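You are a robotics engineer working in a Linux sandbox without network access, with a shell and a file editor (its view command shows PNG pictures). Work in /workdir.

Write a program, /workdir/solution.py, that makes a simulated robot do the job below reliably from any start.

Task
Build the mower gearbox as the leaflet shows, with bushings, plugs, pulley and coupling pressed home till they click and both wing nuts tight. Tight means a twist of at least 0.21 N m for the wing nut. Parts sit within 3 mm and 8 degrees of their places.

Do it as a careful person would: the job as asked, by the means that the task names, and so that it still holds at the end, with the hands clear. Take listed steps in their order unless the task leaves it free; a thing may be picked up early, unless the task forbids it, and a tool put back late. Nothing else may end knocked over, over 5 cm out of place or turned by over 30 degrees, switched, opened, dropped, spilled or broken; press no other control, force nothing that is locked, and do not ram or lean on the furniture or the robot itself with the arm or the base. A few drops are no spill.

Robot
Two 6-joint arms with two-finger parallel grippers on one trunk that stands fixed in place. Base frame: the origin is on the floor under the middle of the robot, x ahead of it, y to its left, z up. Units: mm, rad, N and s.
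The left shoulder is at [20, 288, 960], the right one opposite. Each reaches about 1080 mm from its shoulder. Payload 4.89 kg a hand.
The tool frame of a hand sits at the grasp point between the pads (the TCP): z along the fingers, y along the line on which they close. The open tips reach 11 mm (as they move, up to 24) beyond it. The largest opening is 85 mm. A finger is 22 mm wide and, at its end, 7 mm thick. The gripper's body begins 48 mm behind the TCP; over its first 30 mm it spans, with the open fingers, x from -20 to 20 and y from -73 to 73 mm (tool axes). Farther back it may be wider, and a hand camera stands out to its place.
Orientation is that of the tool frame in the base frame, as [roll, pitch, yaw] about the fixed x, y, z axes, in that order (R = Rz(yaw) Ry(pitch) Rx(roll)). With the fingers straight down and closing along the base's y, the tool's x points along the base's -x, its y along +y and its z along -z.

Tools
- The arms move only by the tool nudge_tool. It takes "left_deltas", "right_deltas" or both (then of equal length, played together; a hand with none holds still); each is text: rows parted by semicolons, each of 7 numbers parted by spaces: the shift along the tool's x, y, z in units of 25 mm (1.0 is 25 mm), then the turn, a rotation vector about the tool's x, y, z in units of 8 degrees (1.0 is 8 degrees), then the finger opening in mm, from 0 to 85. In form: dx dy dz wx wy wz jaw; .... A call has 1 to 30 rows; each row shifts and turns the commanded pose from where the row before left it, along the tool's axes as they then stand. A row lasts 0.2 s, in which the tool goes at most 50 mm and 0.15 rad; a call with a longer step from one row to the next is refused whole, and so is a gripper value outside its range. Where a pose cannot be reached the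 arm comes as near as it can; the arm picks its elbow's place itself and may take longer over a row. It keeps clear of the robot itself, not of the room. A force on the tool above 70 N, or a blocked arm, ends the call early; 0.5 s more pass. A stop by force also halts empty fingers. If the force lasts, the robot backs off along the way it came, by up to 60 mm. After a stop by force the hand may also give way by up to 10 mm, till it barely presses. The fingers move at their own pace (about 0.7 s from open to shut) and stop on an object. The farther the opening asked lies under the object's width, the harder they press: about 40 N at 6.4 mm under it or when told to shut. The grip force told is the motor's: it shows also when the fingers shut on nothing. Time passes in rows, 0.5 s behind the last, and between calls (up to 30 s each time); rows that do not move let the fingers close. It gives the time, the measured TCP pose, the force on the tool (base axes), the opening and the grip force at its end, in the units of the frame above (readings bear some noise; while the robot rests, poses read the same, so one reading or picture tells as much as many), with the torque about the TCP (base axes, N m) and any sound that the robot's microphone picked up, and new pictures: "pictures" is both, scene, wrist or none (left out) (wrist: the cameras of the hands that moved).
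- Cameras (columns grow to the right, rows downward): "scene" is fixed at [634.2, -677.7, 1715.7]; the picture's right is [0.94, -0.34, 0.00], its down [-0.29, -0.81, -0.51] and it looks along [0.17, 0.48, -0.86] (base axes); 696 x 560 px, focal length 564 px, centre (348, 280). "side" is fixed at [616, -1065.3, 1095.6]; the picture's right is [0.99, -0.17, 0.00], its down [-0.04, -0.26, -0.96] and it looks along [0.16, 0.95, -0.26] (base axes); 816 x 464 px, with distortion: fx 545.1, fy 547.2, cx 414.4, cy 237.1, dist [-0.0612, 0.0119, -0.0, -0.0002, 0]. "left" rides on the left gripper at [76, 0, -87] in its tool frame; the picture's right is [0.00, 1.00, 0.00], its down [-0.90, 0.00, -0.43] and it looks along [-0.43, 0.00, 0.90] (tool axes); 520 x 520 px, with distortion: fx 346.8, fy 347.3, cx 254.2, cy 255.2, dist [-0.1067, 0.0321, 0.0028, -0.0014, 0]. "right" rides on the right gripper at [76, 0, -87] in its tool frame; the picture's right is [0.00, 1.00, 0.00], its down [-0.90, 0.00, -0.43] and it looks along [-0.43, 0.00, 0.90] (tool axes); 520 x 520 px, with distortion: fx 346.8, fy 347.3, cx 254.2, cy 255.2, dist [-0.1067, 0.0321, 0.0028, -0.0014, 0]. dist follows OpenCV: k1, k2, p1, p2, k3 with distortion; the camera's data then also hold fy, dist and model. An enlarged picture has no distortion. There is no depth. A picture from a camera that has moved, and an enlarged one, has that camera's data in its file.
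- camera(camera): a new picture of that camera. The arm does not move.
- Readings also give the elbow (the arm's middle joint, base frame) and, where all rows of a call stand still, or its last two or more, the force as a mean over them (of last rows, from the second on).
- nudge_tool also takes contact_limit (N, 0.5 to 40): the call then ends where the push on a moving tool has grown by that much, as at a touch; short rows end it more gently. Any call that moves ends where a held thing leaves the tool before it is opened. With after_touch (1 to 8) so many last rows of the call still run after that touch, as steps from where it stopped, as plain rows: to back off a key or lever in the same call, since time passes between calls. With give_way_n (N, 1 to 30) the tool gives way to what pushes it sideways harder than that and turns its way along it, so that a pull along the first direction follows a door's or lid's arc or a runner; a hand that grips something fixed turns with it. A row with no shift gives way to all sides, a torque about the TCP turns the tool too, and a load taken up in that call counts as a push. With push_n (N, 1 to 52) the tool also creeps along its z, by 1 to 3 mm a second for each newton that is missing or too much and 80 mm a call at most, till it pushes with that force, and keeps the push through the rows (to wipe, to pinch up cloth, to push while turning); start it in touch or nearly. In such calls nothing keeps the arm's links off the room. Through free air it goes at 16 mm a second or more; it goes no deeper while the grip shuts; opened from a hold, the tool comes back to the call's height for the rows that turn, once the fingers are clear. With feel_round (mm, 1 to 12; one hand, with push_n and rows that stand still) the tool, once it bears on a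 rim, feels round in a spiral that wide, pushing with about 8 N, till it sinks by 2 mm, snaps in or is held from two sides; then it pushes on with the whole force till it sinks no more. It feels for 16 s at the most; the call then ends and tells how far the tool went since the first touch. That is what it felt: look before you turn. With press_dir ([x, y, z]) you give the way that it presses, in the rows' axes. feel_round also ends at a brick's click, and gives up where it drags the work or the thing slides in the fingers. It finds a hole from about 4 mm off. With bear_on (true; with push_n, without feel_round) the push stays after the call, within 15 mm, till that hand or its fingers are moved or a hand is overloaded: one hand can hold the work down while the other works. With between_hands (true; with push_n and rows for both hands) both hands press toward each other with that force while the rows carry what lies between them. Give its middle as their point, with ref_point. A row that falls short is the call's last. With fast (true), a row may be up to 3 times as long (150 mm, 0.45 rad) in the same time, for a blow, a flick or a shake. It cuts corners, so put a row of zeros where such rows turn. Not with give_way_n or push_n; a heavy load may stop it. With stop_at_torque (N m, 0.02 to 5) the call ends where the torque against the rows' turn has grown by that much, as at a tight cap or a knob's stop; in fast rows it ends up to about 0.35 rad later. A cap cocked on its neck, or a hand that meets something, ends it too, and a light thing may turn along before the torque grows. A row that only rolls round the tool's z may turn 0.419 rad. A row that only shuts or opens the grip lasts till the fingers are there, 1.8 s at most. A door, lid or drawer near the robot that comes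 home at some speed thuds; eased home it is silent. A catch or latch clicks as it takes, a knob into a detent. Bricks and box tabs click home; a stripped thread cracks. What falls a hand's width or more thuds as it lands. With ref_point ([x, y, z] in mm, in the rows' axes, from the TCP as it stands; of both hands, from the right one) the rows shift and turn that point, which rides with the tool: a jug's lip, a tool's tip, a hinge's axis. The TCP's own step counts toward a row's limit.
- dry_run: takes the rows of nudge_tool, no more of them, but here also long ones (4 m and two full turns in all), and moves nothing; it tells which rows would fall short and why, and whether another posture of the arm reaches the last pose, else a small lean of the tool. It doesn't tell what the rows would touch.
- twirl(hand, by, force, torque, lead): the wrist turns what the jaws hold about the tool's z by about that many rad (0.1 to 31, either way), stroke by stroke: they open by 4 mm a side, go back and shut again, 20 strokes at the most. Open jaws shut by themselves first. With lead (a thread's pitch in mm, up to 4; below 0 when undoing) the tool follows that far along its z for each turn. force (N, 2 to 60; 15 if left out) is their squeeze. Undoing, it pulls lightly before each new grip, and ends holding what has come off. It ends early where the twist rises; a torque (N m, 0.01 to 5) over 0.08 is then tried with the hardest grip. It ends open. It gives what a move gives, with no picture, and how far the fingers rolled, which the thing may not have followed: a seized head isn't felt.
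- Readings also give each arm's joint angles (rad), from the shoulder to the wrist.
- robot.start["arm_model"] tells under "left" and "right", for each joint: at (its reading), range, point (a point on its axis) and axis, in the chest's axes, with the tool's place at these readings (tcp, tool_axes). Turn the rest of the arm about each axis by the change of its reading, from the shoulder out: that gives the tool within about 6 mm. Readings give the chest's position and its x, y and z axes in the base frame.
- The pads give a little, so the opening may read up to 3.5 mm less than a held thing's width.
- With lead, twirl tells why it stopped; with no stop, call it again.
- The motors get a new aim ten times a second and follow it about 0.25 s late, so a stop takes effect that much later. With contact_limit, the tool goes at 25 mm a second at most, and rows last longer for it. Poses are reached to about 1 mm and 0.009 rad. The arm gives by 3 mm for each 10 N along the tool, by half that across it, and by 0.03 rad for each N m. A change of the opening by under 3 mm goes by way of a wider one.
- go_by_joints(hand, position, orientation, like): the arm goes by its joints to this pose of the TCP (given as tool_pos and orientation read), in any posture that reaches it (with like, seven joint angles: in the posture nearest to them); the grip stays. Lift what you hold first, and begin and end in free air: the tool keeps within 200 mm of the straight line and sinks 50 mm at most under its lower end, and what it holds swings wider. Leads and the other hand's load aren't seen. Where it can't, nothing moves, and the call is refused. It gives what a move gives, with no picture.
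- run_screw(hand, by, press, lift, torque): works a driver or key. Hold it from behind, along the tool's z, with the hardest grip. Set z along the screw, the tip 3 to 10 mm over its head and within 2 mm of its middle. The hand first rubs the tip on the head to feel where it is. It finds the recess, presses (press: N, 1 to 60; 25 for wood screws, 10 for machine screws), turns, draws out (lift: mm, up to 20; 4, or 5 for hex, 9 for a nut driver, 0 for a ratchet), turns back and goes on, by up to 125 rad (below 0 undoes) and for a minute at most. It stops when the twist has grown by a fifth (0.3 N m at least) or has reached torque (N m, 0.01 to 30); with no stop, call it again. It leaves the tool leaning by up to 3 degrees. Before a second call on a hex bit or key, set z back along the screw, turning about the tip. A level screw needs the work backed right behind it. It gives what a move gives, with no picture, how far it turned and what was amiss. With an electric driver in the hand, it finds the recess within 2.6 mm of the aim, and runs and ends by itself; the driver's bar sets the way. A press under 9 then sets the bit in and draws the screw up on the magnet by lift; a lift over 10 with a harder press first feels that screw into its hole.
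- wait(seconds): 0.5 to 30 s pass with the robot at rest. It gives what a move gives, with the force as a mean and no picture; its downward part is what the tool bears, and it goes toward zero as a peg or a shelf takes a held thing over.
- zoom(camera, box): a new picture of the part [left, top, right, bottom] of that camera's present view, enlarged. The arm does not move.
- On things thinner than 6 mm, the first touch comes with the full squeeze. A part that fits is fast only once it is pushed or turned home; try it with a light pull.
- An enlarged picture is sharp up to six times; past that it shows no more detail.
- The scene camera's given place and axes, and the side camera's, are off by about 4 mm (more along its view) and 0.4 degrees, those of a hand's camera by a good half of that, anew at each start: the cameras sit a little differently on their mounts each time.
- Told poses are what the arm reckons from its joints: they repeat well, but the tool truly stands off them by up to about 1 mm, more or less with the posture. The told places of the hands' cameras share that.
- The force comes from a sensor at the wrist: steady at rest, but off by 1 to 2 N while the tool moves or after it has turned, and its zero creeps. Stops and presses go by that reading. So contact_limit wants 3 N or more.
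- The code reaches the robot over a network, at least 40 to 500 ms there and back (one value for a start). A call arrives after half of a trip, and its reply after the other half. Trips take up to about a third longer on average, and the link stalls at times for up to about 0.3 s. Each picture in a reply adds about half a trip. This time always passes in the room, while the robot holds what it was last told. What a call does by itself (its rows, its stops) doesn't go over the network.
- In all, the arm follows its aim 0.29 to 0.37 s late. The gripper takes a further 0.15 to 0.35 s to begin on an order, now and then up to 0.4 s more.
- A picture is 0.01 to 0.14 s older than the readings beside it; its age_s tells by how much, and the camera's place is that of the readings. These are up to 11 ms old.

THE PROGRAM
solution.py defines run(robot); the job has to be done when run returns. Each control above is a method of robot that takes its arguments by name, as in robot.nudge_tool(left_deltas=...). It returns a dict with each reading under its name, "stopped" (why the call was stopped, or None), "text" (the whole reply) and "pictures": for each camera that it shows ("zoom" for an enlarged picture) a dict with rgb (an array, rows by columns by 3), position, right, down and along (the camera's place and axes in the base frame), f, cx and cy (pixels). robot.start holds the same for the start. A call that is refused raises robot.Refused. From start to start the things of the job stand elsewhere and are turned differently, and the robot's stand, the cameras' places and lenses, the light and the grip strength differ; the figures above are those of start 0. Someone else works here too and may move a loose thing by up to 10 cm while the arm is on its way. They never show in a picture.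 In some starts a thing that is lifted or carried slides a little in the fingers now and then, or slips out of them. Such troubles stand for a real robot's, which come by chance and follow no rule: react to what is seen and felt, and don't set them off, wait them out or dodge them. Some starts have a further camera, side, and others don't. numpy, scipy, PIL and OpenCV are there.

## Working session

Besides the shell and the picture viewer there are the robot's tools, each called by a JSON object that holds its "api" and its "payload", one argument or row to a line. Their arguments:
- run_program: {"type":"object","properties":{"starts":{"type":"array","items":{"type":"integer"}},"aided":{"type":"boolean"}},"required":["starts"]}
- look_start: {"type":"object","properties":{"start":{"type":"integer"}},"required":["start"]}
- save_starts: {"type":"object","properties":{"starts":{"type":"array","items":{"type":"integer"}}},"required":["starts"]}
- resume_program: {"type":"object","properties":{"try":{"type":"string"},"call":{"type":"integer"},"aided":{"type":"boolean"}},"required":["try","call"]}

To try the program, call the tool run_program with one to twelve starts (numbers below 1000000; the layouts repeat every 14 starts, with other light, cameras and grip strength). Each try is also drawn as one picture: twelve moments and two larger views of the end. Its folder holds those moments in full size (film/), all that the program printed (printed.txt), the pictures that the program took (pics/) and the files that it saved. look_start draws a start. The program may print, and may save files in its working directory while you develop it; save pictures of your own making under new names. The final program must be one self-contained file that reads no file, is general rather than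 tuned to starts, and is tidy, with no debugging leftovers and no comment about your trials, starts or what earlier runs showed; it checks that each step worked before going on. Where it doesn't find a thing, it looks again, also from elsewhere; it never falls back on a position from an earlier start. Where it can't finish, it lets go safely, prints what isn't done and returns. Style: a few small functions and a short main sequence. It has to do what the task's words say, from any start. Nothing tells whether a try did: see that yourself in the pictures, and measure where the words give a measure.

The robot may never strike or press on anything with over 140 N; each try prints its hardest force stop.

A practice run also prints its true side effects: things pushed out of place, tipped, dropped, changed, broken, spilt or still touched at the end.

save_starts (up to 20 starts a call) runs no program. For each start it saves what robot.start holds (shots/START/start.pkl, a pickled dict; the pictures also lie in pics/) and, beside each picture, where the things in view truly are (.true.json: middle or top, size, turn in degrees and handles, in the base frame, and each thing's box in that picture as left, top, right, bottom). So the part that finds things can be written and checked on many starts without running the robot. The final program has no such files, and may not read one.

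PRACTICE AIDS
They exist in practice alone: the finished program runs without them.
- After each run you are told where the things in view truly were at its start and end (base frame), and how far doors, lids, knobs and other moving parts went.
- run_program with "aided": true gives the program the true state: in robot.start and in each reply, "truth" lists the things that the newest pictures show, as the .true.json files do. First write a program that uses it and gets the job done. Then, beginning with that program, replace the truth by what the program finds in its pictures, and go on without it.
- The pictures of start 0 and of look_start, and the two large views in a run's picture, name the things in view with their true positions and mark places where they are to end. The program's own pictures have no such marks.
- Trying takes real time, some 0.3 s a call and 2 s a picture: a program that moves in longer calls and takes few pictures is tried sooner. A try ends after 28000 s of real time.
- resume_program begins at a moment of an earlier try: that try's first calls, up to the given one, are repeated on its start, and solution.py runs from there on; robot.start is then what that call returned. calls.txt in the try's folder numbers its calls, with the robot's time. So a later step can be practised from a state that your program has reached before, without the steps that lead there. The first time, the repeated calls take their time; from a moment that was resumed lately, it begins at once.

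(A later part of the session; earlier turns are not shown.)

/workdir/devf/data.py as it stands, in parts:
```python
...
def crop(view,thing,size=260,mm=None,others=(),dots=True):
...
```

{"api": "run_program", "payload": {
  "starts": [600,601,602,603,604,605,606,607,608,609,610,611]
}}

```text
start 600: the program ran to its end; ended at 1697 s after 765 calls; force stops 0; side effects: none; picture: runs/041_start600/film.png
truly, at the start (base frame, mm): pinion shaft middle [657.0, -15.0, 782.0], turned -54.0 degrees; output gear shaft middle [692.0, -218.0, 782.0], turned 65.0 degrees; axle pin middle [944.0, -351.0, 779.0], turned -89.0 degrees; double gear middle [820.0, -220.0, 750.0], turned -89.0 degrees; spacer ring middle [723.0, -405.0, 745.0], turned 133.0 degrees; axle pin middle [945.0, -395.0, 779.0], turned -89.0 degrees; double gear middle [754.0, -573.0, 750.0], turned -140.0 degrees; spacer ring middle [849.0, -277.0, 745.0], turned -48.0 degrees; fiber gasket middle [924.0, 232.0, 755.0], turned -93.0 degrees; gearbox cover middle [745.0, 191.0, 764.0], turned -85.0 degrees; flanged bushing middle [640.0, 130.0, 750.0], turned 42.0 degrees; flanged bushing middle [648.0, 201.0, 750.0], turned 73.0 degrees; flanged bushing middle [940.0, 6.0, 750.0], turned 11.0 degrees; flanged bushing middle [833.0, -447.0, 750.0], turned 160.0 degrees; wing nut middle [748.0, -119.0, 749.0], turned 94.0 degrees; grease plug middle [942.0, 85.0, 747.0], turned -112.0 degrees
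truly, at the end (base frame, mm): pinion shaft middle [830.0, 10.0, 798.0], turned -54.0 degrees; output gear shaft middle [830.0, -111.0, 798.0], turned 70.0 degrees; axle pin middle [830.0, -30.0, 789.0], turned -90.0 degrees; double gear middle [830.0, -30.0, 788.0], turned -112.0 degrees; spacer ring middle [830.0, -30.0, 804.0], turned 132.0 degrees; axle pin middle [830.0, -71.0, 789.0], turned -89.0 degrees; double gear middle [830.0, -71.0, 799.0], turned -148.0 degrees; spacer ring middle [830.0, -71.0, 783.0], turned -56.0 degrees; fiber gasket middle [830.0, -50.0, 781.0], turned 90.0 degrees; gearbox cover middle [830.0, -51.0, 805.0], turned 90.0 degrees; flanged bushing middle [830.0, -30.0, 767.0], turned 91.0 degrees; flanged bushing middle [830.0, -71.0, 767.0], turned 69.0 degrees; flanged bushing middle [830.0, 10.0, 767.0], turned 10.0 degrees; flanged bushing middle [830.0, -111.0, 767.0], turned 165.0 degrees; wing nut middle [790.0, -50.0, 825.0], turned 55.0 degrees; grease plug middle [830.0, -71.0, 831.0], turned -88.0 degrees
Trying again: the bushing has left the fingers.
Trying again: the bushing has left the fingers.
Trying again: the gasket has left the fingers.
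Wing nut tightened to 0.42 N m.
Wing nut tightened to 0.47 N m.
The gearbox is built.

start 601: the program ran to its end; ended at 1480 s after 734 calls; force stops 0; side effects: none; picture: runs/041_start601/film.png
truly, at the start (base frame, mm): pinion shaft middle [907.0, -562.0, 782.0], turned 70.0 degrees; output gear shaft middle [963.0, -59.0, 782.0], turned -91.0 degrees; axle pin middle [910.0, -424.0, 779.0], turned -87.0 degrees; double gear middle [780.0, -332.0, 750.0], turned -135.0 degrees; spacer ring middle [763.0, -421.0, 745.0], turned 22.0 degrees; axle pin middle [912.0, -468.0, 779.0], turned -87.0 degrees; double gear middle [816.0, -483.0, 750.0], turned 82.0 degrees; spacer ring middle [964.0, -236.0, 745.0], turned 140.0 degrees; fiber gasket middle [948.0, 203.0, 755.0], turned -65.0 degrees; gearbox cover middle [725.0, 231.0, 764.0], turned 1.0 degrees; flanged bushing middle [713.0, -233.0, 750.0], turned -37.0 degrees; flanged bushing middle [712.0, -33.0, 750.0], turned 146.0 degrees; flanged bushing middle [714.0, -173.0, 750.0], turned -179.0 degrees; flanged bushing middle [746.0, 112.0, 750.0], turned -77.0 degrees; wing nut middle [633.0, -207.0, 749.0], turned 81.0 degrees; grease plug middle [804.0, 83.0, 747.0], turned 155.0 degrees
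truly, at the end (base frame, mm): pinion shaft middle [830.0, -39.0, 798.0], turned 70.0 degrees; output gear shaft middle [830.0, -161.0, 798.0], turned -88.0 degrees; axle pin middle [830.0, -80.0, 789.0], turned -91.0 degrees; double gear middle [830.0, -80.0, 788.0], turned 155.0 degrees; spacer ring middle [830.0, -80.0, 804.0], turned 27.0 degrees; axle pin middle [830.0, -120.0, 789.0], turned -88.0 degrees; double gear middle [830.0, -120.0, 799.0], turned 87.0 degrees; spacer ring middle [830.0, -120.0, 783.0], turned 149.0 degrees; fiber gasket middle [830.0, -100.0, 781.0], turned -90.0 degrees; gearbox cover middle [830.0, -100.0, 805.0], turned 90.0 degrees; flanged bushing middle [830.0, -120.0, 767.0], turned 32.0 degrees; flanged bushing middle [830.0, -39.0, 767.0], turned 144.0 degrees; flanged bushing middle [830.0, -80.0, 767.0], turned -179.0 degrees; flanged bushing middle [830.0, -161.0, 767.0], turned -79.0 degrees; wing nut middle [790.0, -100.0, 825.0], turned 31.0 degrees; grease plug middle [830.0, -80.0, 831.0], turned 155.0 degrees
Wing nut tightened to 0.47 N m.
Wing nut tightened to 0.50 N m.
Trying again: the coupling has left the fingers.
The gearbox is built.

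start 602: the program ran to its end; ended at 1531 s after 733 calls; force stops 0; side effects: none; picture: runs/041_start602/film.png
truly, at the start (base frame, mm): pinion shaft middle [965.0, -25.0, 782.0], turned -145.0 degrees; output gear shaft middle [958.0, -370.0, 782.0], turned 139.0 degrees; axle pin middle [915.0, -431.0, 779.0], turned -90.0 degrees; double gear middle [779.0, -401.0, 750.0], turned 22.0 degrees; spacer ring middle [639.0, -19.0, 745.0], turned -112.0 degrees; axle pin middle [915.0, -475.0, 779.0], turned -90.0 degrees; double gear middle [800.0, -530.0, 750.0], turned 114.0 degrees; spacer ring middle [736.0, -462.0, 745.0], turned -97.0 degrees; fiber gasket middle [918.0, 145.0, 755.0], turned -100.0 degrees; gearbox cover middle [715.0, 213.0, 764.0], turned -154.0 degrees; flanged bushing middle [716.0, -61.0, 750.0], turned 95.0 degrees; flanged bushing middle [683.0, -218.0, 750.0], turned -75.0 degrees; flanged bushing middle [804.0, -283.0, 750.0], turned -81.0 degrees; flanged bushing middle [720.0, 7.0, 750.0], turned 40.0 degrees; wing nut middle [1021.0, -456.0, 749.0], turned 49.0 degrees; grease plug middle [656.0, -66.0, 747.0], turned -103.0 degrees
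truly, at the end (base frame, mm): pinion shaft middle [830.0, -40.0, 798.0], turned -145.0 degrees; output gear shaft middle [830.0, -161.0, 798.0], turned 145.0 degrees; axle pin middle [830.0, -80.0, 789.0], turned -88.0 degrees; double gear middle [830.0, -80.0, 788.0], turned -75.0 degrees; spacer ring middle [830.0, -121.0, 783.0], turned -76.0 degrees; axle pin middle [830.0, -121.0, 789.0], turned -90.0 degrees; double gear middle [830.0, -121.0, 799.0], turned 118.0 degrees; spacer ring middle [830.0, -80.0, 804.0], turned -99.0 degrees; fiber gasket middle [830.0, -101.0, 781.0], turned -90.0 degrees; gearbox cover middle [830.0, -101.0, 805.0], turned -90.0 degrees; flanged bushing middle [830.0, -40.0, 767.0], turned 98.0 degrees; flanged bushing middle [830.0, -161.0, 767.0], turned -76.0 degrees; flanged bushing middle [830.0, -121.0, 767.0], turned -71.0 degrees; flanged bushing middle [830.0, -80.0, 767.0], turned 47.0 degrees; wing nut middle [870.0, -100.0, 825.0], turned 4.0 degrees; grease plug middle [830.0, -80.0, 831.0], turned -103.0 degrees
Trying again: the bushing is not on its seat.
Wing nut tightened to 0.39 N m.
Wing nut tightened to 0.47 N m.
The gearbox is built.

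start 603: the program ran to its end; ended at 1300 s after 709 calls; force stops 0; side effects: none; picture: runs/041_start603/film.png
truly, at the start (base frame, mm): pinion shaft middle [994.0, -160.0, 782.0], turned -55.0 degrees; output gear shaft middle [834.0, -430.0, 782.0], turned 11.0 degrees; axle pin middle [966.0, -374.0, 779.0], turned -93.0 degrees; double gear middle [941.0, 45.0, 750.0], turned 153.0 degrees; spacer ring middle [802.0, -323.0, 745.0], turned -144.0 degrees; axle pin middle [964.0, -418.0, 779.0], turned -93.0 degrees; double gear middle [727.0, -437.0, 750.0], turned -38.0 degrees; spacer ring middle [989.0, -104.0, 745.0], turned 171.0 degrees; fiber gasket middle [930.0, 205.0, 755.0], turned -88.0 degrees; gearbox cover middle [774.0, 359.0, 764.0], turned -92.0 degrees; flanged bushing middle [832.0, 128.0, 750.0], turned -101.0 degrees; flanged bushing middle [728.0, -87.0, 750.0], turned -10.0 degrees; flanged bushing middle [639.0, -241.0, 750.0], turned -58.0 degrees; flanged bushing middle [750.0, -213.0, 750.0], turned -159.0 degrees; wing nut middle [649.0, -52.0, 749.0], turned 114.0 degrees; grease plug middle [725.0, 68.0, 747.0], turned -71.0 degrees
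truly, at the end (base frame, mm): pinion shaft middle [830.0, 10.0, 798.0], turned -55.0 degrees; output gear shaft middle [830.0, -111.0, 798.0], turned 17.0 degrees; axle pin middle [830.0, -30.0, 789.0], turned -92.0 degrees; double gear middle [830.0, -30.0, 788.0], turned -148.0 degrees; spacer ring middle [830.0, -30.0, 804.0], turned -141.0 degrees; axle pin middle [830.0, -70.0, 789.0], turned -93.0 degrees; double gear middle [830.0, -71.0, 799.0], turned -1.0 degrees; spacer ring middle [830.0, -71.0, 783.0], turned 164.0 degrees; fiber gasket middle [829.0, -50.0, 781.0], turned -90.0 degrees; gearbox cover middle [830.0, -50.0, 805.0], turned -90.0 degrees; flanged bushing middle [830.0, 10.0, 767.0], turned -107.0 degrees; flanged bushing middle [830.0, -30.0, 767.0], turned -16.0 degrees; flanged bushing middle [830.0, -111.0, 767.0], turned -57.0 degrees; flanged bushing middle [830.0, -71.0, 767.0], turned -168.0 degrees; wing nut middle [790.0, -50.0, 825.0], turned 69.0 degrees; grease plug middle [830.0, -30.0, 831.0], turned -72.0 degrees
Wing nut tightened to 0.62 N m.
Wing nut tightened to 0.56 N m.
The gearbox is built.

start 604: the program ran to its end; ended at 1553 s after 773 calls; force stops 0; side effects: none; picture: runs/041_start604/film.png
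truly, at the start (base frame, mm): pinion shaft middle [909.0, -286.0, 782.0], turned 135.0 degrees; output gear shaft middle [748.0, -180.0, 782.0], turned -65.0 degrees; axle pin middle [965.0, -481.0, 779.0], turned -90.0 degrees; double gear middle [765.0, -413.0, 750.0], turned -110.0 degrees; spacer ring middle [693.0, -511.0, 745.0], turned -129.0 degrees; axle pin middle [965.0, -525.0, 779.0], turned -90.0 degrees; double gear middle [779.0, -646.0, 750.0], turned -97.0 degrees; spacer ring middle [785.0, -72.0, 745.0], turned 78.0 degrees; fiber gasket middle [1009.0, 154.0, 755.0], turned -107.0 degrees; gearbox cover middle [826.0, 133.0, 764.0], turned -88.0 degrees; flanged bushing middle [991.0, -179.0, 750.0], turned -54.0 degrees; flanged bushing middle [714.0, -62.0, 750.0], turned 108.0 degrees; flanged bushing middle [835.0, -460.0, 750.0], turned 95.0 degrees; flanged bushing middle [698.0, -282.0, 750.0], turned 107.0 degrees; wing nut middle [838.0, -352.0, 749.0], turned 75.0 degrees; grease plug middle [987.0, -47.0, 747.0], turned 4.0 degrees
truly, at the end (base frame, mm): pinion shaft middle [880.0, -90.0, 798.0], turned 135.0 degrees; output gear shaft middle [880.0, -211.0, 798.0], turned -69.0 degrees; axle pin middle [880.0, -130.0, 789.0], turned -91.0 degrees; double gear middle [880.0, -130.0, 788.0], turned -117.0 degrees; spacer ring middle [880.0, -130.0, 804.0], turned -131.0 degrees; axle pin middle [880.0, -170.0, 789.0], turned -86.0 degrees; double gear middle [880.0, -171.0, 799.0], turned -91.0 degrees; spacer ring middle [880.0, -171.0, 783.0], turned 104.0 degrees; fiber gasket middle [880.0, -150.0, 781.0], turned -90.0 degrees; gearbox cover middle [880.0, -150.0, 805.0], turned -90.0 degrees; flanged bushing middle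 [880.0, -90.0, 767.0], turned -36.0 degrees; flanged bushing middle [880.0, -130.0, 767.0], turned 111.0 degrees; flanged bushing middle [880.0, -211.0, 767.0], turned 89.0 degrees; flanged bushing middle [880.0, -171.0, 767.0], turned 109.0 degrees; wing nut middle [840.0, -150.0, 825.0], turned 23.0 degrees; grease plug middle [880.0, -130.0, 831.0], turned 3.0 degrees
Trying again: the pin has left the fingers.
Wing nut tightened to 0.60 N m.
Wing nut tightened to 0.60 N m.
Trying again: the plug has left the fingers.
The gearbox is built.

start 605: the program ran to its end; ended at 1636 s after 867 calls; force stops 0; side effects: none; picture: runs/041_start605/film.png
truly, at the start (base frame, mm): pinion shaft middle [673.0, -89.0, 782.0], turned 33.0 degrees; output gear shaft middle [826.0, -335.0, 782.0], turned -7.0 degrees; axle pin middle [913.0, -422.0, 779.0], turned -99.0 degrees; double gear middle [780.0, -255.0, 750.0], turned -119.0 degrees; spacer ring middle [652.0, -420.0, 745.0], turned 34.0 degrees; axle pin middle [906.0, -466.0, 779.0], turned -99.0 degrees; double gear middle [680.0, -319.0, 750.0], turned -111.0 degrees; spacer ring middle [985.0, -71.0, 745.0], turned -53.0 degrees; fiber gasket middle [913.0, 225.0, 755.0], turned -84.0 degrees; gearbox cover middle [763.0, 275.0, 764.0], turned 75.0 degrees; flanged bushing middle [699.0, -3.0, 750.0], turned -16.0 degrees; flanged bushing middle [944.0, 62.0, 750.0], turned -117.0 degrees; flanged bushing middle [707.0, 89.0, 750.0], turned 50.0 degrees; flanged bushing middle [702.0, -200.0, 750.0], turned 18.0 degrees; wing nut middle [940.0, -215.0, 749.0], turned 127.0 degrees; grease plug middle [979.0, -7.0, 747.0], turned -23.0 degrees
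truly, at the end (base frame, mm): pinion shaft middle [830.0, 10.0, 798.0], turned 33.0 degrees; output gear shaft middle [830.0, -111.0, 798.0], turned -11.0 degrees; axle pin middle [830.0, -30.0, 789.0], turned -100.0 degrees; double gear middle [830.0, -30.0, 788.0], turned 142.0 degrees; spacer ring middle [830.0, -30.0, 804.0], turned 30.0 degrees; axle pin middle [830.0, -71.0, 789.0], turned -99.0 degrees; double gear middle [830.0, -70.0, 799.0], turned -104.0 degrees; spacer ring middle [830.0, -70.0, 783.0], turned -57.0 degrees; fiber gasket middle [829.0, -50.0, 781.0], turned 90.0 degrees; gearbox cover middle [830.0, -50.0, 805.0], turned -90.0 degrees; flanged bushing middle [830.0, -30.0, 767.0], turned -17.0 degrees; flanged bushing middle [830.0, 10.0, 767.0], turned -122.0 degrees; flanged bushing middle [830.0, -111.0, 767.0], turned 44.0 degrees; flanged bushing middle [830.0, -71.0, 767.0], turned 19.0 degrees; wing nut middle [870.0, -50.0, 825.0], turned 105.0 degrees; grease plug middle [830.0, -30.0, 831.0], turned -23.0 degrees
Wing nut tightened to 0.45 N m.
Wing nut tightened to 0.35 N m.
The gearbox is built.

start 606: the program ran to its end; ended at 1510 s after 720 calls; force stops 0; side effects: none; picture: runs/041_start606/film.png
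truly, at the start (base frame, mm): pinion shaft middle [822.0, -186.0, 782.0], turned 59.0 degrees; output gear shaft middle [906.0, -520.0, 782.0], turned -116.0 degrees; axle pin middle [939.0, -356.0, 779.0], turned -79.0 degrees; double gear middle [684.0, -18.0, 750.0], turned -174.0 degrees; spacer ring middle [691.0, -353.0, 745.0], turned -87.0 degrees; axle pin middle [947.0, -399.0, 779.0], turned -79.0 degrees; double gear middle [955.0, -118.0, 750.0], turned 175.0 degrees; spacer ring middle [737.0, -429.0, 745.0], turned -55.0 degrees; fiber gasket middle [1006.0, 226.0, 755.0], turned -83.0 degrees; gearbox cover middle [724.0, 291.0, 764.0], turned 150.0 degrees; flanged bushing middle [958.0, -11.0, 750.0], turned -31.0 degrees; flanged bushing middle [638.0, -107.0, 750.0], turned 115.0 degrees; flanged bushing middle [880.0, 146.0, 750.0], turned -169.0 degrees; flanged bushing middle [792.0, 120.0, 750.0], turned 127.0 degrees; wing nut middle [704.0, -100.0, 749.0], turned -5.0 degrees; grease plug middle [955.0, 61.0, 747.0], turned 107.0 degrees
truly, at the end (base frame, mm): pinion shaft middle [830.0, 11.0, 798.0], turned 59.0 degrees; output gear shaft middle [830.0, -111.0, 798.0], turned -123.0 degrees; axle pin middle [830.0, -30.0, 789.0], turned -79.0 degrees; double gear middle [830.0, -30.0, 788.0], turned 91.0 degrees; spacer ring middle [830.0, -70.0, 783.0], turned -46.0 degrees; axle pin middle [830.0, -70.0, 789.0], turned -79.0 degrees; double gear middle [830.0, -70.0, 799.0], turned 144.0 degrees; spacer ring middle [830.0, -30.0, 804.0], turned -60.0 degrees; fiber gasket middle [830.0, -50.0, 781.0], turned -90.0 degrees; gearbox cover middle [830.0, -50.0, 805.0], turned 90.0 degrees; flanged bushing middle [830.0, -30.0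, 767.0], turned -18.0 degrees; flanged bushing middle [830.0, -70.0, 767.0], turned 121.0 degrees; flanged bushing middle [830.0, -111.0, 767.0], turned -163.0 degrees; flanged bushing middle [830.0, 11.0, 767.0], turned 131.0 degrees; wing nut middle [790.0, -50.0, 825.0], turned -42.0 degrees; grease plug middle [830.0, -29.0, 831.0], turned 106.0 degrees
Wing nut tightened to 0.53 N m.
Wing nut tightened to 0.50 N m.
The gearbox is built.

start 607: the program ran to its end; ended at 1538 s after 865 calls; force stops 0; side effects: none; picture: runs/041_start607/film.png
truly, at the start (base frame, mm): pinion shaft middle [835.0, -225.0, 782.0], turned -46.0 degrees; output gear shaft middle [899.0, -529.0, 782.0], turned 29.0 degrees; axle pin middle [926.0, -364.0, 779.0], turned -88.0 degrees; double gear middle [710.0, -142.0, 750.0], turned 164.0 degrees; spacer ring middle [645.0, 6.0, 745.0], turned -75.0 degrees; axle pin middle [927.0, -408.0, 779.0], turned -88.0 degrees; double gear middle [703.0, -472.0, 750.0], turned 123.0 degrees; spacer ring middle [636.0, -290.0, 745.0], turned 78.0 degrees; fiber gasket middle [905.0, 220.0, 755.0], turned -84.0 degrees; gearbox cover middle [716.0, 294.0, 764.0], turned 56.0 degrees; flanged bushing middle [769.0, -206.0, 750.0], turned 168.0 degrees; flanged bushing middle [962.0, 33.0, 750.0], turned 3.0 degrees; flanged bushing middle [644.0, -62.0, 750.0], turned 41.0 degrees; flanged bushing middle [925.0, -83.0, 750.0], turned -159.0 degrees; wing nut middle [659.0, -223.0, 749.0], turned -111.0 degrees; grease plug middle [700.0, -33.0, 747.0], turned -16.0 degrees
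truly, at the end (base frame, mm): pinion shaft middle [830.0, 11.0, 798.0], turned -47.0 degrees; output gear shaft middle [830.0, -111.0, 798.0], turned 30.0 degrees; axle pin middle [830.0, -30.0, 789.0], turned -87.0 degrees; double gear middle [830.0, -30.0, 788.0], turned 83.0 degrees; spacer ring middle [830.0, -71.0, 783.0], turned -68.0 degrees; axle pin middle [830.0, -70.0, 789.0], turned -89.0 degrees; double gear middle [830.0, -71.0, 799.0], turned 131.0 degrees; spacer ring middle [830.0, -30.0, 804.0], turned 80.0 degrees; fiber gasket middle [830.0, -50.0, 781.0], turned -90.0 degrees; gearbox cover middle [830.0, -49.0, 805.0], turned 90.0 degrees; flanged bushing middle [830.0, -70.0, 767.0], turned 163.0 degrees; flanged bushing middle [830.0, -30.0, 767.0], turned 22.0 degrees; flanged bushing middle [830.0, -111.0, 767.0], turned 46.0 degrees; flanged bushing middle [830.0, 11.0, 767.0], turned -166.0 degrees; wing nut middle [790.0, -50.0, 825.0], turned -155.0 degrees; grease plug middle [830.0, -29.0, 831.0], turned -16.0 degrees
Wing nut tightened to 0.58 N m.
Wing nut tightened to 0.34 N m.
The gearbox is built.

start 608: the program ran to its end; ended at 1784 s after 749 calls; force stops 0; side effects: none; picture: runs/041_start608/film.png
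truly, at the start (base frame, mm): pinion shaft middle [704.0, -305.0, 782.0], turned -179.0 degrees; output gear shaft middle [933.0, -241.0, 782.0], turned 161.0 degrees; axle pin middle [951.0, -406.0, 779.0], turned -85.0 degrees; double gear middle [680.0, 10.0, 750.0], turned -7.0 degrees; spacer ring middle [821.0, -194.0, 745.0], turned 166.0 degrees; axle pin middle [955.0, -450.0, 779.0], turned -85.0 degrees; double gear middle [811.0, -253.0, 750.0], turned -85.0 degrees; spacer ring middle [731.0, -233.0, 745.0], turned -69.0 degrees; fiber gasket middle [914.0, 240.0, 755.0], turned -91.0 degrees; gearbox cover middle [771.0, 240.0, 764.0], turned -87.0 degrees; flanged bushing middle [679.0, -171.0, 750.0], turned -60.0 degrees; flanged bushing middle [936.0, 95.0, 750.0], turned -117.0 degrees; flanged bushing middle [938.0, 46.0, 750.0], turned 138.0 degrees; flanged bushing middle [948.0, -57.0, 750.0], turned -116.0 degrees; wing nut middle [645.0, -229.0, 749.0], turned -85.0 degrees; grease plug middle [635.0, -53.0, 747.0], turned 149.0 degrees
truly, at the end (base frame, mm): pinion shaft middle [830.0, 11.0, 798.0], turned -178.0 degrees; output gear shaft middle [830.0, -111.0, 798.0], turned 161.0 degrees; axle pin middle [830.0, -30.0, 789.0], turned -83.0 degrees; double gear middle [830.0, -30.0, 788.0], turned -91.0 degrees; spacer ring middle [830.0, -71.0, 783.0], turned 159.0 degrees; axle pin middle [830.0, -71.0, 789.0], turned -85.0 degrees; double gear middle [830.0, -71.0, 799.0], turned -90.0 degrees; spacer ring middle [830.0, -30.0, 804.0], turned -74.0 degrees; fiber gasket middle [830.0, -50.0, 781.0], turned -90.0 degrees; gearbox cover middle [830.0, -50.0, 805.0], turned 90.0 degrees; flanged bushing middle [830.0, -71.0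, 767.0], turned -61.0 degrees; flanged bushing middle [830.0, -30.0, 767.0], turned -48.0 degrees; flanged bushing middle [830.0, 10.0, 767.0], turned 133.0 degrees; flanged bushing middle [830.0, -111.0, 767.0], turned 91.0 degrees; wing nut middle [870.0, -50.0, 825.0], turned -133.0 degrees; grease plug middle [830.0, -30.0, 831.0], turned 148.0 degrees
Trying again: the bushing has left the fingers.
Trying again: the bushing has left the fingers.
Wing nut tightened to 0.48 N m.
Wing nut tightened to 0.48 N m.
The gearbox is built.

start 609: the program ran to its end; ended at 1916 s after 848 calls; force stops 0; side effects: none; picture: runs/041_start609/film.png
truly, at the start (base frame, mm): pinion shaft middle [667.0, -229.0, 782.0], turned -143.0 degrees; output gear shaft middle [955.0, -531.0, 782.0], turned -16.0 degrees; axle pin middle [982.0, -376.0, 779.0], turned -109.0 degrees; double gear middle [938.0, -55.0, 750.0], turned 106.0 degrees; spacer ring middle [944.0, 93.0, 745.0], turned -35.0 degrees; axle pin middle [968.0, -417.0, 779.0], turned -109.0 degrees; double gear middle [848.0, -508.0, 750.0], turned 32.0 degrees; spacer ring middle [945.0, -132.0, 745.0], turned -71.0 degrees; fiber gasket middle [925.0, 237.0, 755.0], turned -97.0 degrees; gearbox cover middle [771.0, 272.0, 764.0], turned -84.0 degrees; flanged bushing middle [662.0, 197.0, 750.0], turned 7.0 degrees; flanged bushing middle [679.0, -89.0, 750.0], turned 84.0 degrees; flanged bushing middle [665.0, 91.0, 750.0], turned 134.0 degrees; flanged bushing middle [930.0, -175.0, 750.0], turned 58.0 degrees; wing nut middle [724.0, -318.0, 749.0], turned 6.0 degrees; grease plug middle [684.0, -6.0, 747.0], turned 45.0 degrees
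truly, at the end (base frame, mm): pinion shaft middle [830.0, 10.0, 798.0], turned -143.0 degrees; output gear shaft middle [830.0, -111.0, 798.0], turned -15.0 degrees; axle pin middle [830.0, -30.0, 789.0], turned -88.0 degrees; double gear middle [830.0, -30.0, 788.0], turned 13.0 degrees; spacer ring middle [830.0, -30.0, 804.0], turned -39.0 degrees; axle pin middle [830.0, -71.0, 789.0], turned -109.0 degrees; double gear middle [830.0, -71.0, 799.0], turned 28.0 degrees; spacer ring middle [830.0, -71.0, 783.0], turned -87.0 degrees; fiber gasket middle [830.0, -50.0, 781.0], turned -91.0 degrees; gearbox cover middle [830.0, -50.0, 805.0], turned 90.0 degrees; flanged bushing middle [830.0, -111.0, 767.0], turned 11.0 degrees; flanged bushing middle [830.0, 10.0, 767.0], turned 80.0 degrees; flanged bushing middle [830.0, -71.0, 767.0], turned 134.0 degrees; flanged bushing middle [830.0, -30.0, 767.0], turned 121.0 degrees; wing nut middle [790.0, -50.0, 825.0], turned -53.0 degrees; grease plug middle [830.0, -70.0, 831.0], turned 44.0 degrees
Trying again: the bushing has left the fingers.
Trying again: the bushing does not go in.
Trying again: the pin has left the fingers.
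Trying again: the gear has left the fingers.
Wing nut tightened to 0.50 N m.
Wing nut tightened to 0.47 N m.
The gearbox is built.

start 610: the program ran to its end; ended at 1510 s after 708 calls; force stops 0; side effects: none; picture: runs/041_start610/film.png
truly, at the start (base frame, mm): pinion shaft middle [740.0, -461.0, 782.0], turned 93.0 degrees; output gear shaft middle [915.0, -151.0, 782.0], turned 162.0 degrees; axle pin middle [861.0, -401.0, 779.0], turned -88.0 degrees; double gear middle [663.0, -79.0, 750.0], turned -92.0 degrees; spacer ring middle [972.0, -73.0, 745.0], turned -2.0 degrees; axle pin middle [862.0, -445.0, 779.0], turned -88.0 degrees; double gear middle [1097.0, -341.0, 750.0], turned -27.0 degrees; spacer ring middle [677.0, -250.0, 745.0], turned -80.0 degrees; fiber gasket middle [933.0, 247.0, 755.0], turned -85.0 degrees; gearbox cover middle [777.0, 274.0, 764.0], turned -93.0 degrees; flanged bushing middle [663.0, 278.0, 750.0], turned -89.0 degrees; flanged bushing middle [960.0, 50.0, 750.0], turned -177.0 degrees; flanged bushing middle [728.0, -68.0, 750.0], turned -56.0 degrees; flanged bushing middle [755.0, -229.0, 750.0], turned 173.0 degrees; wing nut middle [751.0, -316.0, 749.0], turned -88.0 degrees; grease plug middle [652.0, 104.0, 747.0], turned -32.0 degrees
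truly, at the end (base frame, mm): pinion shaft middle [830.0, 11.0, 798.0], turned 92.0 degrees; output gear shaft middle [830.0, -111.0, 798.0], turned 161.0 degrees; axle pin middle [830.0, -30.0, 789.0], turned -87.0 degrees; double gear middle [830.0, -30.0, 788.0], turned 179.0 degrees; spacer ring middle [830.0, -70.0, 783.0], turned 2.0 degrees; axle pin middle [830.0, -70.0, 789.0], turned -88.0 degrees; double gear middle [830.0, -70.0, 799.0], turned 2.0 degrees; spacer ring middle [830.0, -30.0, 804.0], turned -83.0 degrees; fiber gasket middle [830.0, -50.0, 781.0], turned -90.0 degrees; gearbox cover middle [830.0, -50.0, 805.0], turned 90.0 degrees; flanged bushing middle [830.0, -111.0, 767.0], turned -91.0 degrees; flanged bushing middle [830.0, -30.0, 767.0], turned -151.0 degrees; flanged bushing middle [830.0, 11.0, 767.0], turned -54.0 degrees; flanged bushing middle [830.0, -70.0, 767.0], turned 169.0 degrees; wing nut middle [790.0, -50.0, 825.0], turned -129.0 degrees; grease plug middle [830.0, -70.0, 831.0], turned -33.0 degrees
Wing nut tightened to 0.48 N m.
Wing nut tightened to 0.50 N m.
The gearbox is built.

start 611: the program ran to its end; ended at 1319 s after 691 calls; force stops 0; side effects: none; picture: runs/041_start611/film.png
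truly, at the start (base frame, mm): pinion shaft middle [864.0, -225.0, 782.0], turned -132.0 degrees; output gear shaft middle [764.0, -377.0, 782.0], turned 142.0 degrees; axle pin middle [996.0, -351.0, 779.0], turned -112.0 degrees; double gear middle [715.0, -532.0, 750.0], turned -118.0 degrees; spacer ring middle [757.0, -190.0, 745.0], turned -86.0 degrees; axle pin middle [979.0, -391.0, 779.0], turned -112.0 degrees; double gear middle [676.0, -222.0, 750.0], turned 159.0 degrees; spacer ring middle [646.0, 23.0, 745.0], turned -160.0 degrees; fiber gasket middle [932.0, 253.0, 755.0], turned -90.0 degrees; gearbox cover middle [728.0, 234.0, 764.0], turned 52.0 degrees; flanged bushing middle [978.0, 105.0, 750.0], turned 167.0 degrees; flanged bushing middle [947.0, -135.0, 750.0], turned 70.0 degrees; flanged bushing middle [735.0, -303.0, 750.0], turned -125.0 degrees; flanged bushing middle [954.0, -51.0, 750.0], turned -161.0 degrees; wing nut middle [684.0, -34.0, 749.0], turned -56.0 degrees; grease plug middle [639.0, -15.0, 747.0], turned 120.0 degrees
truly, at the end (base frame, mm): pinion shaft middle [830.0, 11.0, 798.0], turned -132.0 degrees; output gear shaft middle [830.0, -111.0, 798.0], turned 144.0 degrees; axle pin middle [830.0, -30.0, 789.0], turned -115.0 degrees; double gear middle [830.0, -70.0, 799.0], turned -119.0 degrees; spacer ring middle [830.0, -70.0, 783.0], turned -53.0 degrees; axle pin middle [830.0, -70.0, 789.0], turned -112.0 degrees; double gear middle [830.0, -30.0, 788.0], turned 79.0 degrees; spacer ring middle [830.0, -30.0, 804.0], turned -162.0 degrees; fiber gasket middle [830.0, -50.0, 781.0], turned -90.0 degrees; gearbox cover middle [830.0, -49.0, 805.0], turned 90.0 degrees; flanged bushing middle [830.0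, -70.0, 767.0], turned 149.0 degrees; flanged bushing middle [830.0, -30.0, 767.0], turned 65.0 degrees; flanged bushing middle [830.0, -111.0, 767.0], turned -118.0 degrees; flanged bushing middle [830.0, 11.0, 767.0], turned -152.0 degrees; wing nut middle [790.0, -50.0, 825.0], turned -102.0 degrees; grease plug middle [830.0, -70.0, 831.0], turned 122.0 degrees
Wing nut tightened to 0.51 N m.
Wing nut tightened to 0.48 N m.
The gearbox is built.
```

```bash
cd /workdir && cmp solution.py dev/sol_041.py && echo same; ls runs/041_start600 runs/041_start600/film; head -c 1500 runs/041_start600/calls.txt; echo; tail -n 5 runs/041_start600/calls.txt | cut -c1-400; python3 -c "
from PIL import Image
print(Image.open('runs/041_start600/film.png').size)"
```

```text
same
runs/041_start600:
calls.txt
film
film.png
pics
printed.txt
solution.py

runs/041_start600/film:
00_0s.png
01_58s.png
02_101s.png
03_154s.png
04_242s.png
05_370s.png
06_584s.png
07_803s.png
08_1064s.png
09_1244s.png
10_1459s.png
11_1697s.png
1 4.9 s nudge_tool
2 7.9 s nudge_tool
3 8.1 s zoom
4 12.1 s nudge_tool
5 12.2 s zoom
6 17.4 s nudge_tool
7 17.6 s zoom
8 24.1 s nudge_tool
9 24.3 s zoom
10 28.8 s nudge_tool
11 29.0 s zoom
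12 33.4 s nudge_tool
13 33.5 s zoom
14 38.1 s nudge_tool
15 38.3 s zoom
16 44.1 s nudge_tool
17 44.2 s zoom
18 48.4 s nudge_tool
19 48.5 s zoom
20 58.1 s nudge_tool
21 58.3 s zoom
22 64.5 s nudge_tool
23 64.7 s zoom
24 72.0 s nudge_tool
25 72.2 s zoom
26 78.0 s nudge_tool
27 78.2 s zoom
28 85.3 s nudge_tool
29 85.5 s zoom
30 92.6 s nudge_tool
31 92.8 s zoom
32 100.6 s nudge_tool
33 100.7 s zoom
34 109.6 s nudge_tool
35 109.7 s zoom
36 119.0 s nudge_tool
37 119.2 s zoom
38 128.7 s nudge_tool
39 133.6 s nudge_tool
40 133.7 s zoom
41 137.7 s nudge_tool
42 137.8 s zoom
43 145.0 s nudge_tool
44 145.2 s zoom
45 149.8 s nudge_tool
46 149.9 s zoom
47 154.3 s nudge_tool
48 154.5 s zoom
49 159.1 s nudge_tool
50 159.2 s zoom
51 165.1 s nudge_tool
52 165.2 s zoom
53 169.4 s nudge_tool
54 169.6 s zoom
55 174.2 s nudge_tool
56 174.3 s zoom
57 178.7 s nudge_tool
58 178.9 s zoom
59 186.7 s nudge_tool
60 186.9 s zoom
61 194.4 s nudge_tool
62 194.6 s zoom
63 205.4 s nudge_tool
64 205.6 s zoom
65 214.6 s nudge_tool
66 214.7 s zoom
67 223.4 s nudge_tool
68 223.6 s zoom
69 233.0 s nudge_tool
70 233.2 s zoom
71 241.9 s nudge_tool
72 242.1 s zoom
73 243.8 s nudge_tool
74 246.7 s nudge_tool
75 248.1 s nudge_tool
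76 250.4 s nudge_tool
77 252.7 s nudge_tool
78 256.2 s nudge_tool
79 256.3 s zoom
80 263.0 s nudge_tool
761 1687.4 s nudge_tool
762 1688.6 s nudge_tool
763 1688.8 s zoom
764 1690.7 s nudge_tool
765 1696.9 s nudge_tool
(1280, 1000)
```

View /workdir/runs/041_start600/film.png

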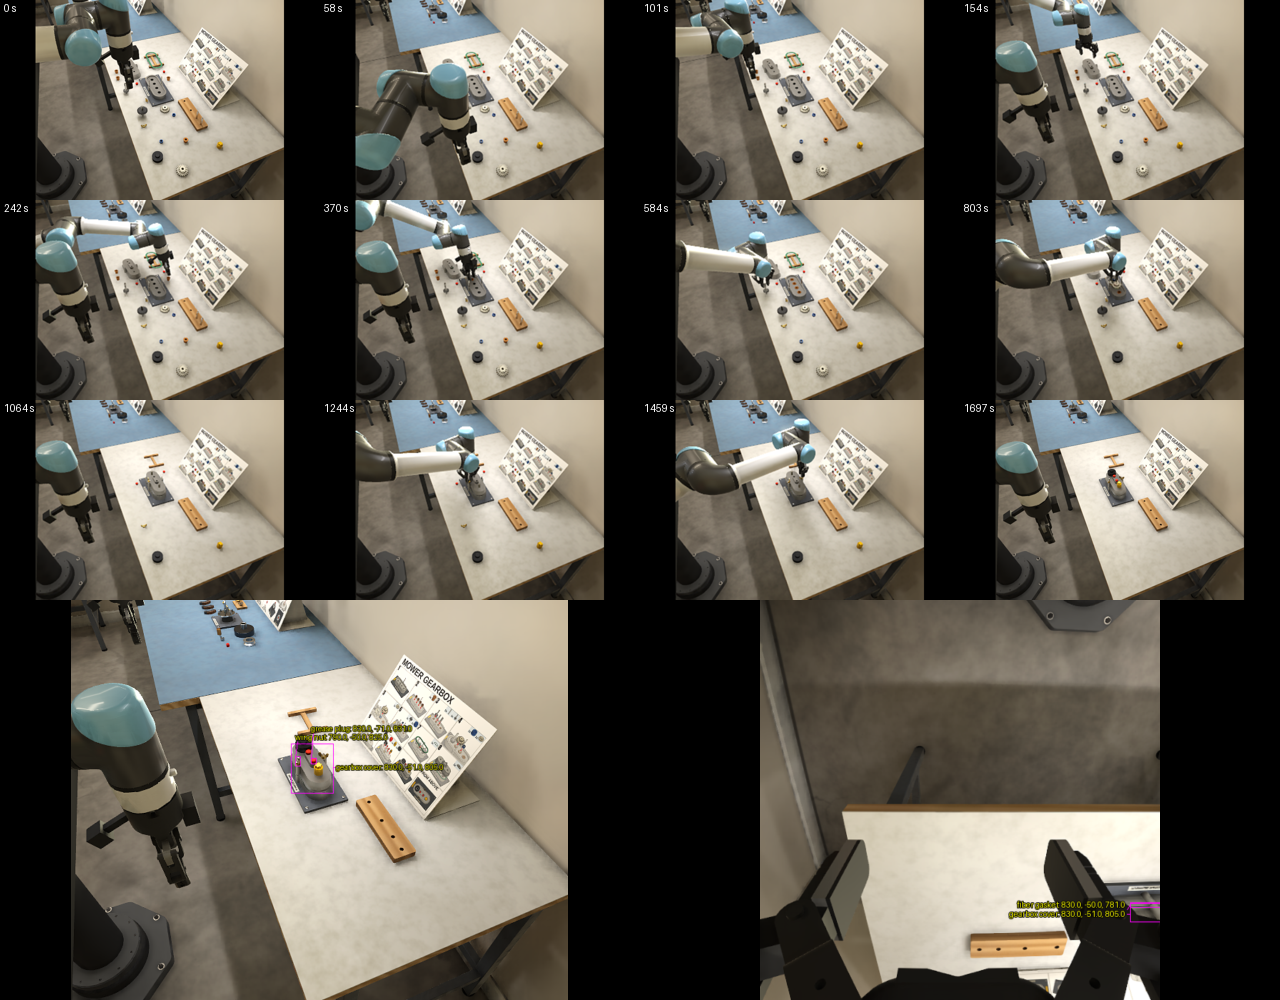

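```bash
cd /workdir && ls runs/041_start600/pics | tail -n 6; python3 - <<'EOF'
from PIL import Image, ImageDraw
import glob
W=400
m=Image.new('RGB',(4*W,3*W))
for i,s in enumerate(range(600,612)):
    ps=sorted(glob.glob(f'runs/041_start{s}/pics/*.png'),key=lambda p:int(p.split('/')[-1].split('_')[0]))
    im=Image.open(ps[-1]).convert('RGB'); print(s,len(ps),ps[-1],im.size)
    im.thumbnail((W,W)); ImageDraw.Draw(im).text((4,4),str(s),fill='red')
    m.paste(im,(i%4*W,i//4*W))
m.save('pics/end041.png')
EOF
```

```text
809_zoom.json
809_zoom.png
814_zoom.json
814_zoom.png
820_zoom.json
820_zoom.png
600 179 runs/041_start600/pics/820_zoom.png (520, 520)
601 171 runs/041_start601/pics/789_zoom.png (520, 520)
602 172 runs/041_start602/pics/791_zoom.png (520, 520)
603 161 runs/041_start603/pics/763_zoom.png (520, 520)
604 175 runs/041_start604/pics/829_zoom.png (520, 520)
605 157 runs/041_start605/pics/924_zoom.png (520, 520)
606 167 runs/041_start606/pics/775_zoom.png (520, 520)
607 157 runs/041_start607/pics/921_zoom.png (520, 520)
608 173 runs/041_start608/pics/809_zoom.png (520, 520)
609 207 runs/041_start609/pics/906_zoom.png (520, 520)
610 165 runs/041_start610/pics/765_zoom.png (520, 520)
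611 157 runs/041_start611/pics/745_zoom.png (520, 520)
```

View /workdir/pics/end041.png

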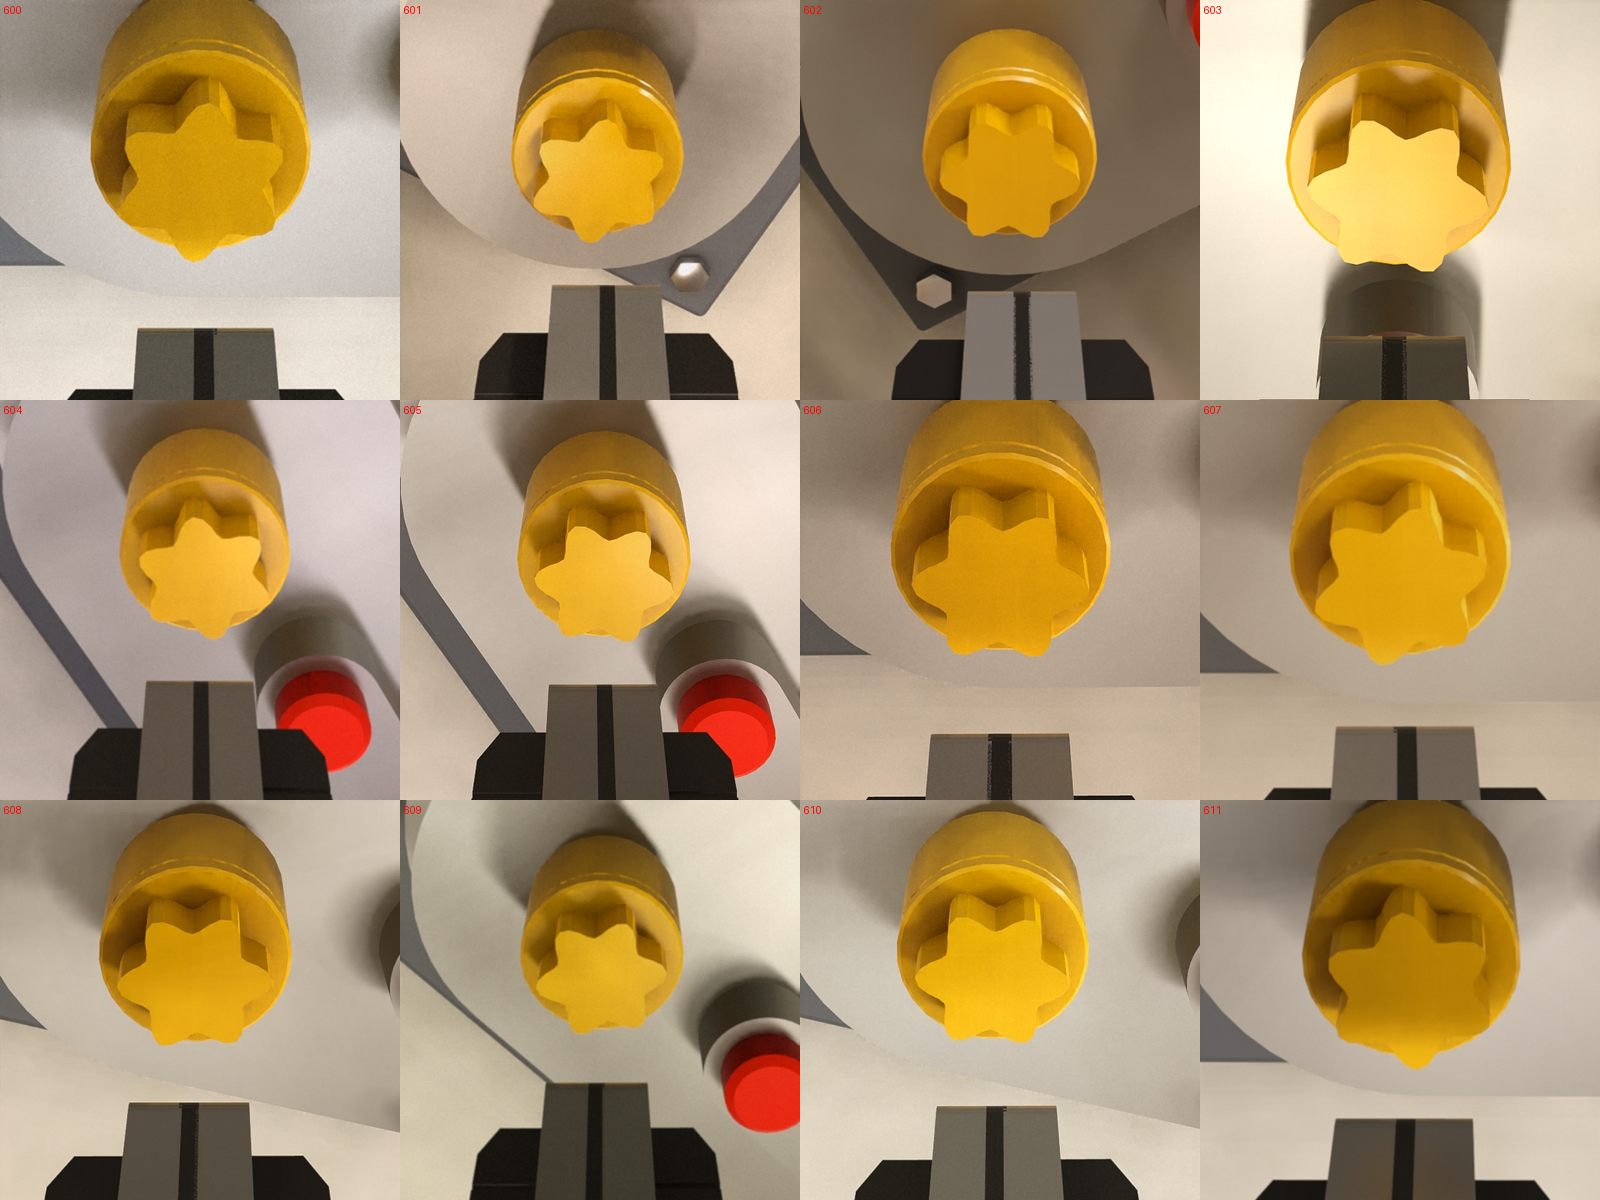

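```bash
cd /workdir && python3 - <<'EOF'
from PIL import Image, ImageDraw
import glob, numpy as np
W=400
m=Image.new('RGB',(4*W,3*W))
for i,s in enumerate(range(600,612)):
    p=sorted(glob.glob(f'runs/041_start{s}/film/*.png'))[-1]
    im=Image.open(p).convert('RGB'); a=np.asarray(im).astype(int)
    import cv2
    hsv=cv2.cvtColor(np.asarray(im),cv2.COLOR_RGB2HSV)
    yel=((hsv[...,0]>17)&(hsv[...,0]<32)&(hsv[...,1]>170)&(hsv[...,2]>130)).astype(np.float32)
    red=(((hsv[...,0]<6)|(hsv[...,0]>174))&(hsv[...,1]>150)&(hsv[...,2]>110)).astype(np.float32)
    sc=cv2.GaussianBlur(yel,(0,0),14)*cv2.GaussianBlur(red,(0,0),14)
    y,x=np.unravel_index(sc.argmax(),sc.shape)
    print(s,p,im.size,x,y)
    c=im.crop((x-65,y-60,x+65,y+70)).resize((W,W),Image.LANCZOS); ImageDraw.Draw(c).text((4,4),str(s),fill='red')
    m.paste(c,(i%4*W,i//4*W))
m.save('pics/end041b.png')
EOF
```

```text
600 runs/041_start600/film/11_1697s.png (640, 400) 314 162
601 runs/041_start601/film/11_1480s.png (640, 400) 321 188
602 runs/041_start602/film/11_1531s.png (640, 400) 357 168
603 runs/041_start603/film/11_1300s.png (640, 400) 226 144
604 runs/041_start604/film/11_1553s.png (640, 400) 344 179
605 runs/041_start605/film/11_1636s.png (640, 400) 379 191
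606 runs/041_start606/film/11_1510s.png (640, 400) 311 190
607 runs/041_start607/film/11_1538s.png (640, 400) 282 157
608 runs/041_start608/film/11_1784s.png (640, 400) 340 173
609 runs/041_start609/film/11_1916s.png (640, 400) 297 174
610 runs/041_start610/film/11_1510s.png (640, 400) 311 181
611 runs/041_start611/film/11_1319s.png (640, 400) 344 169
```

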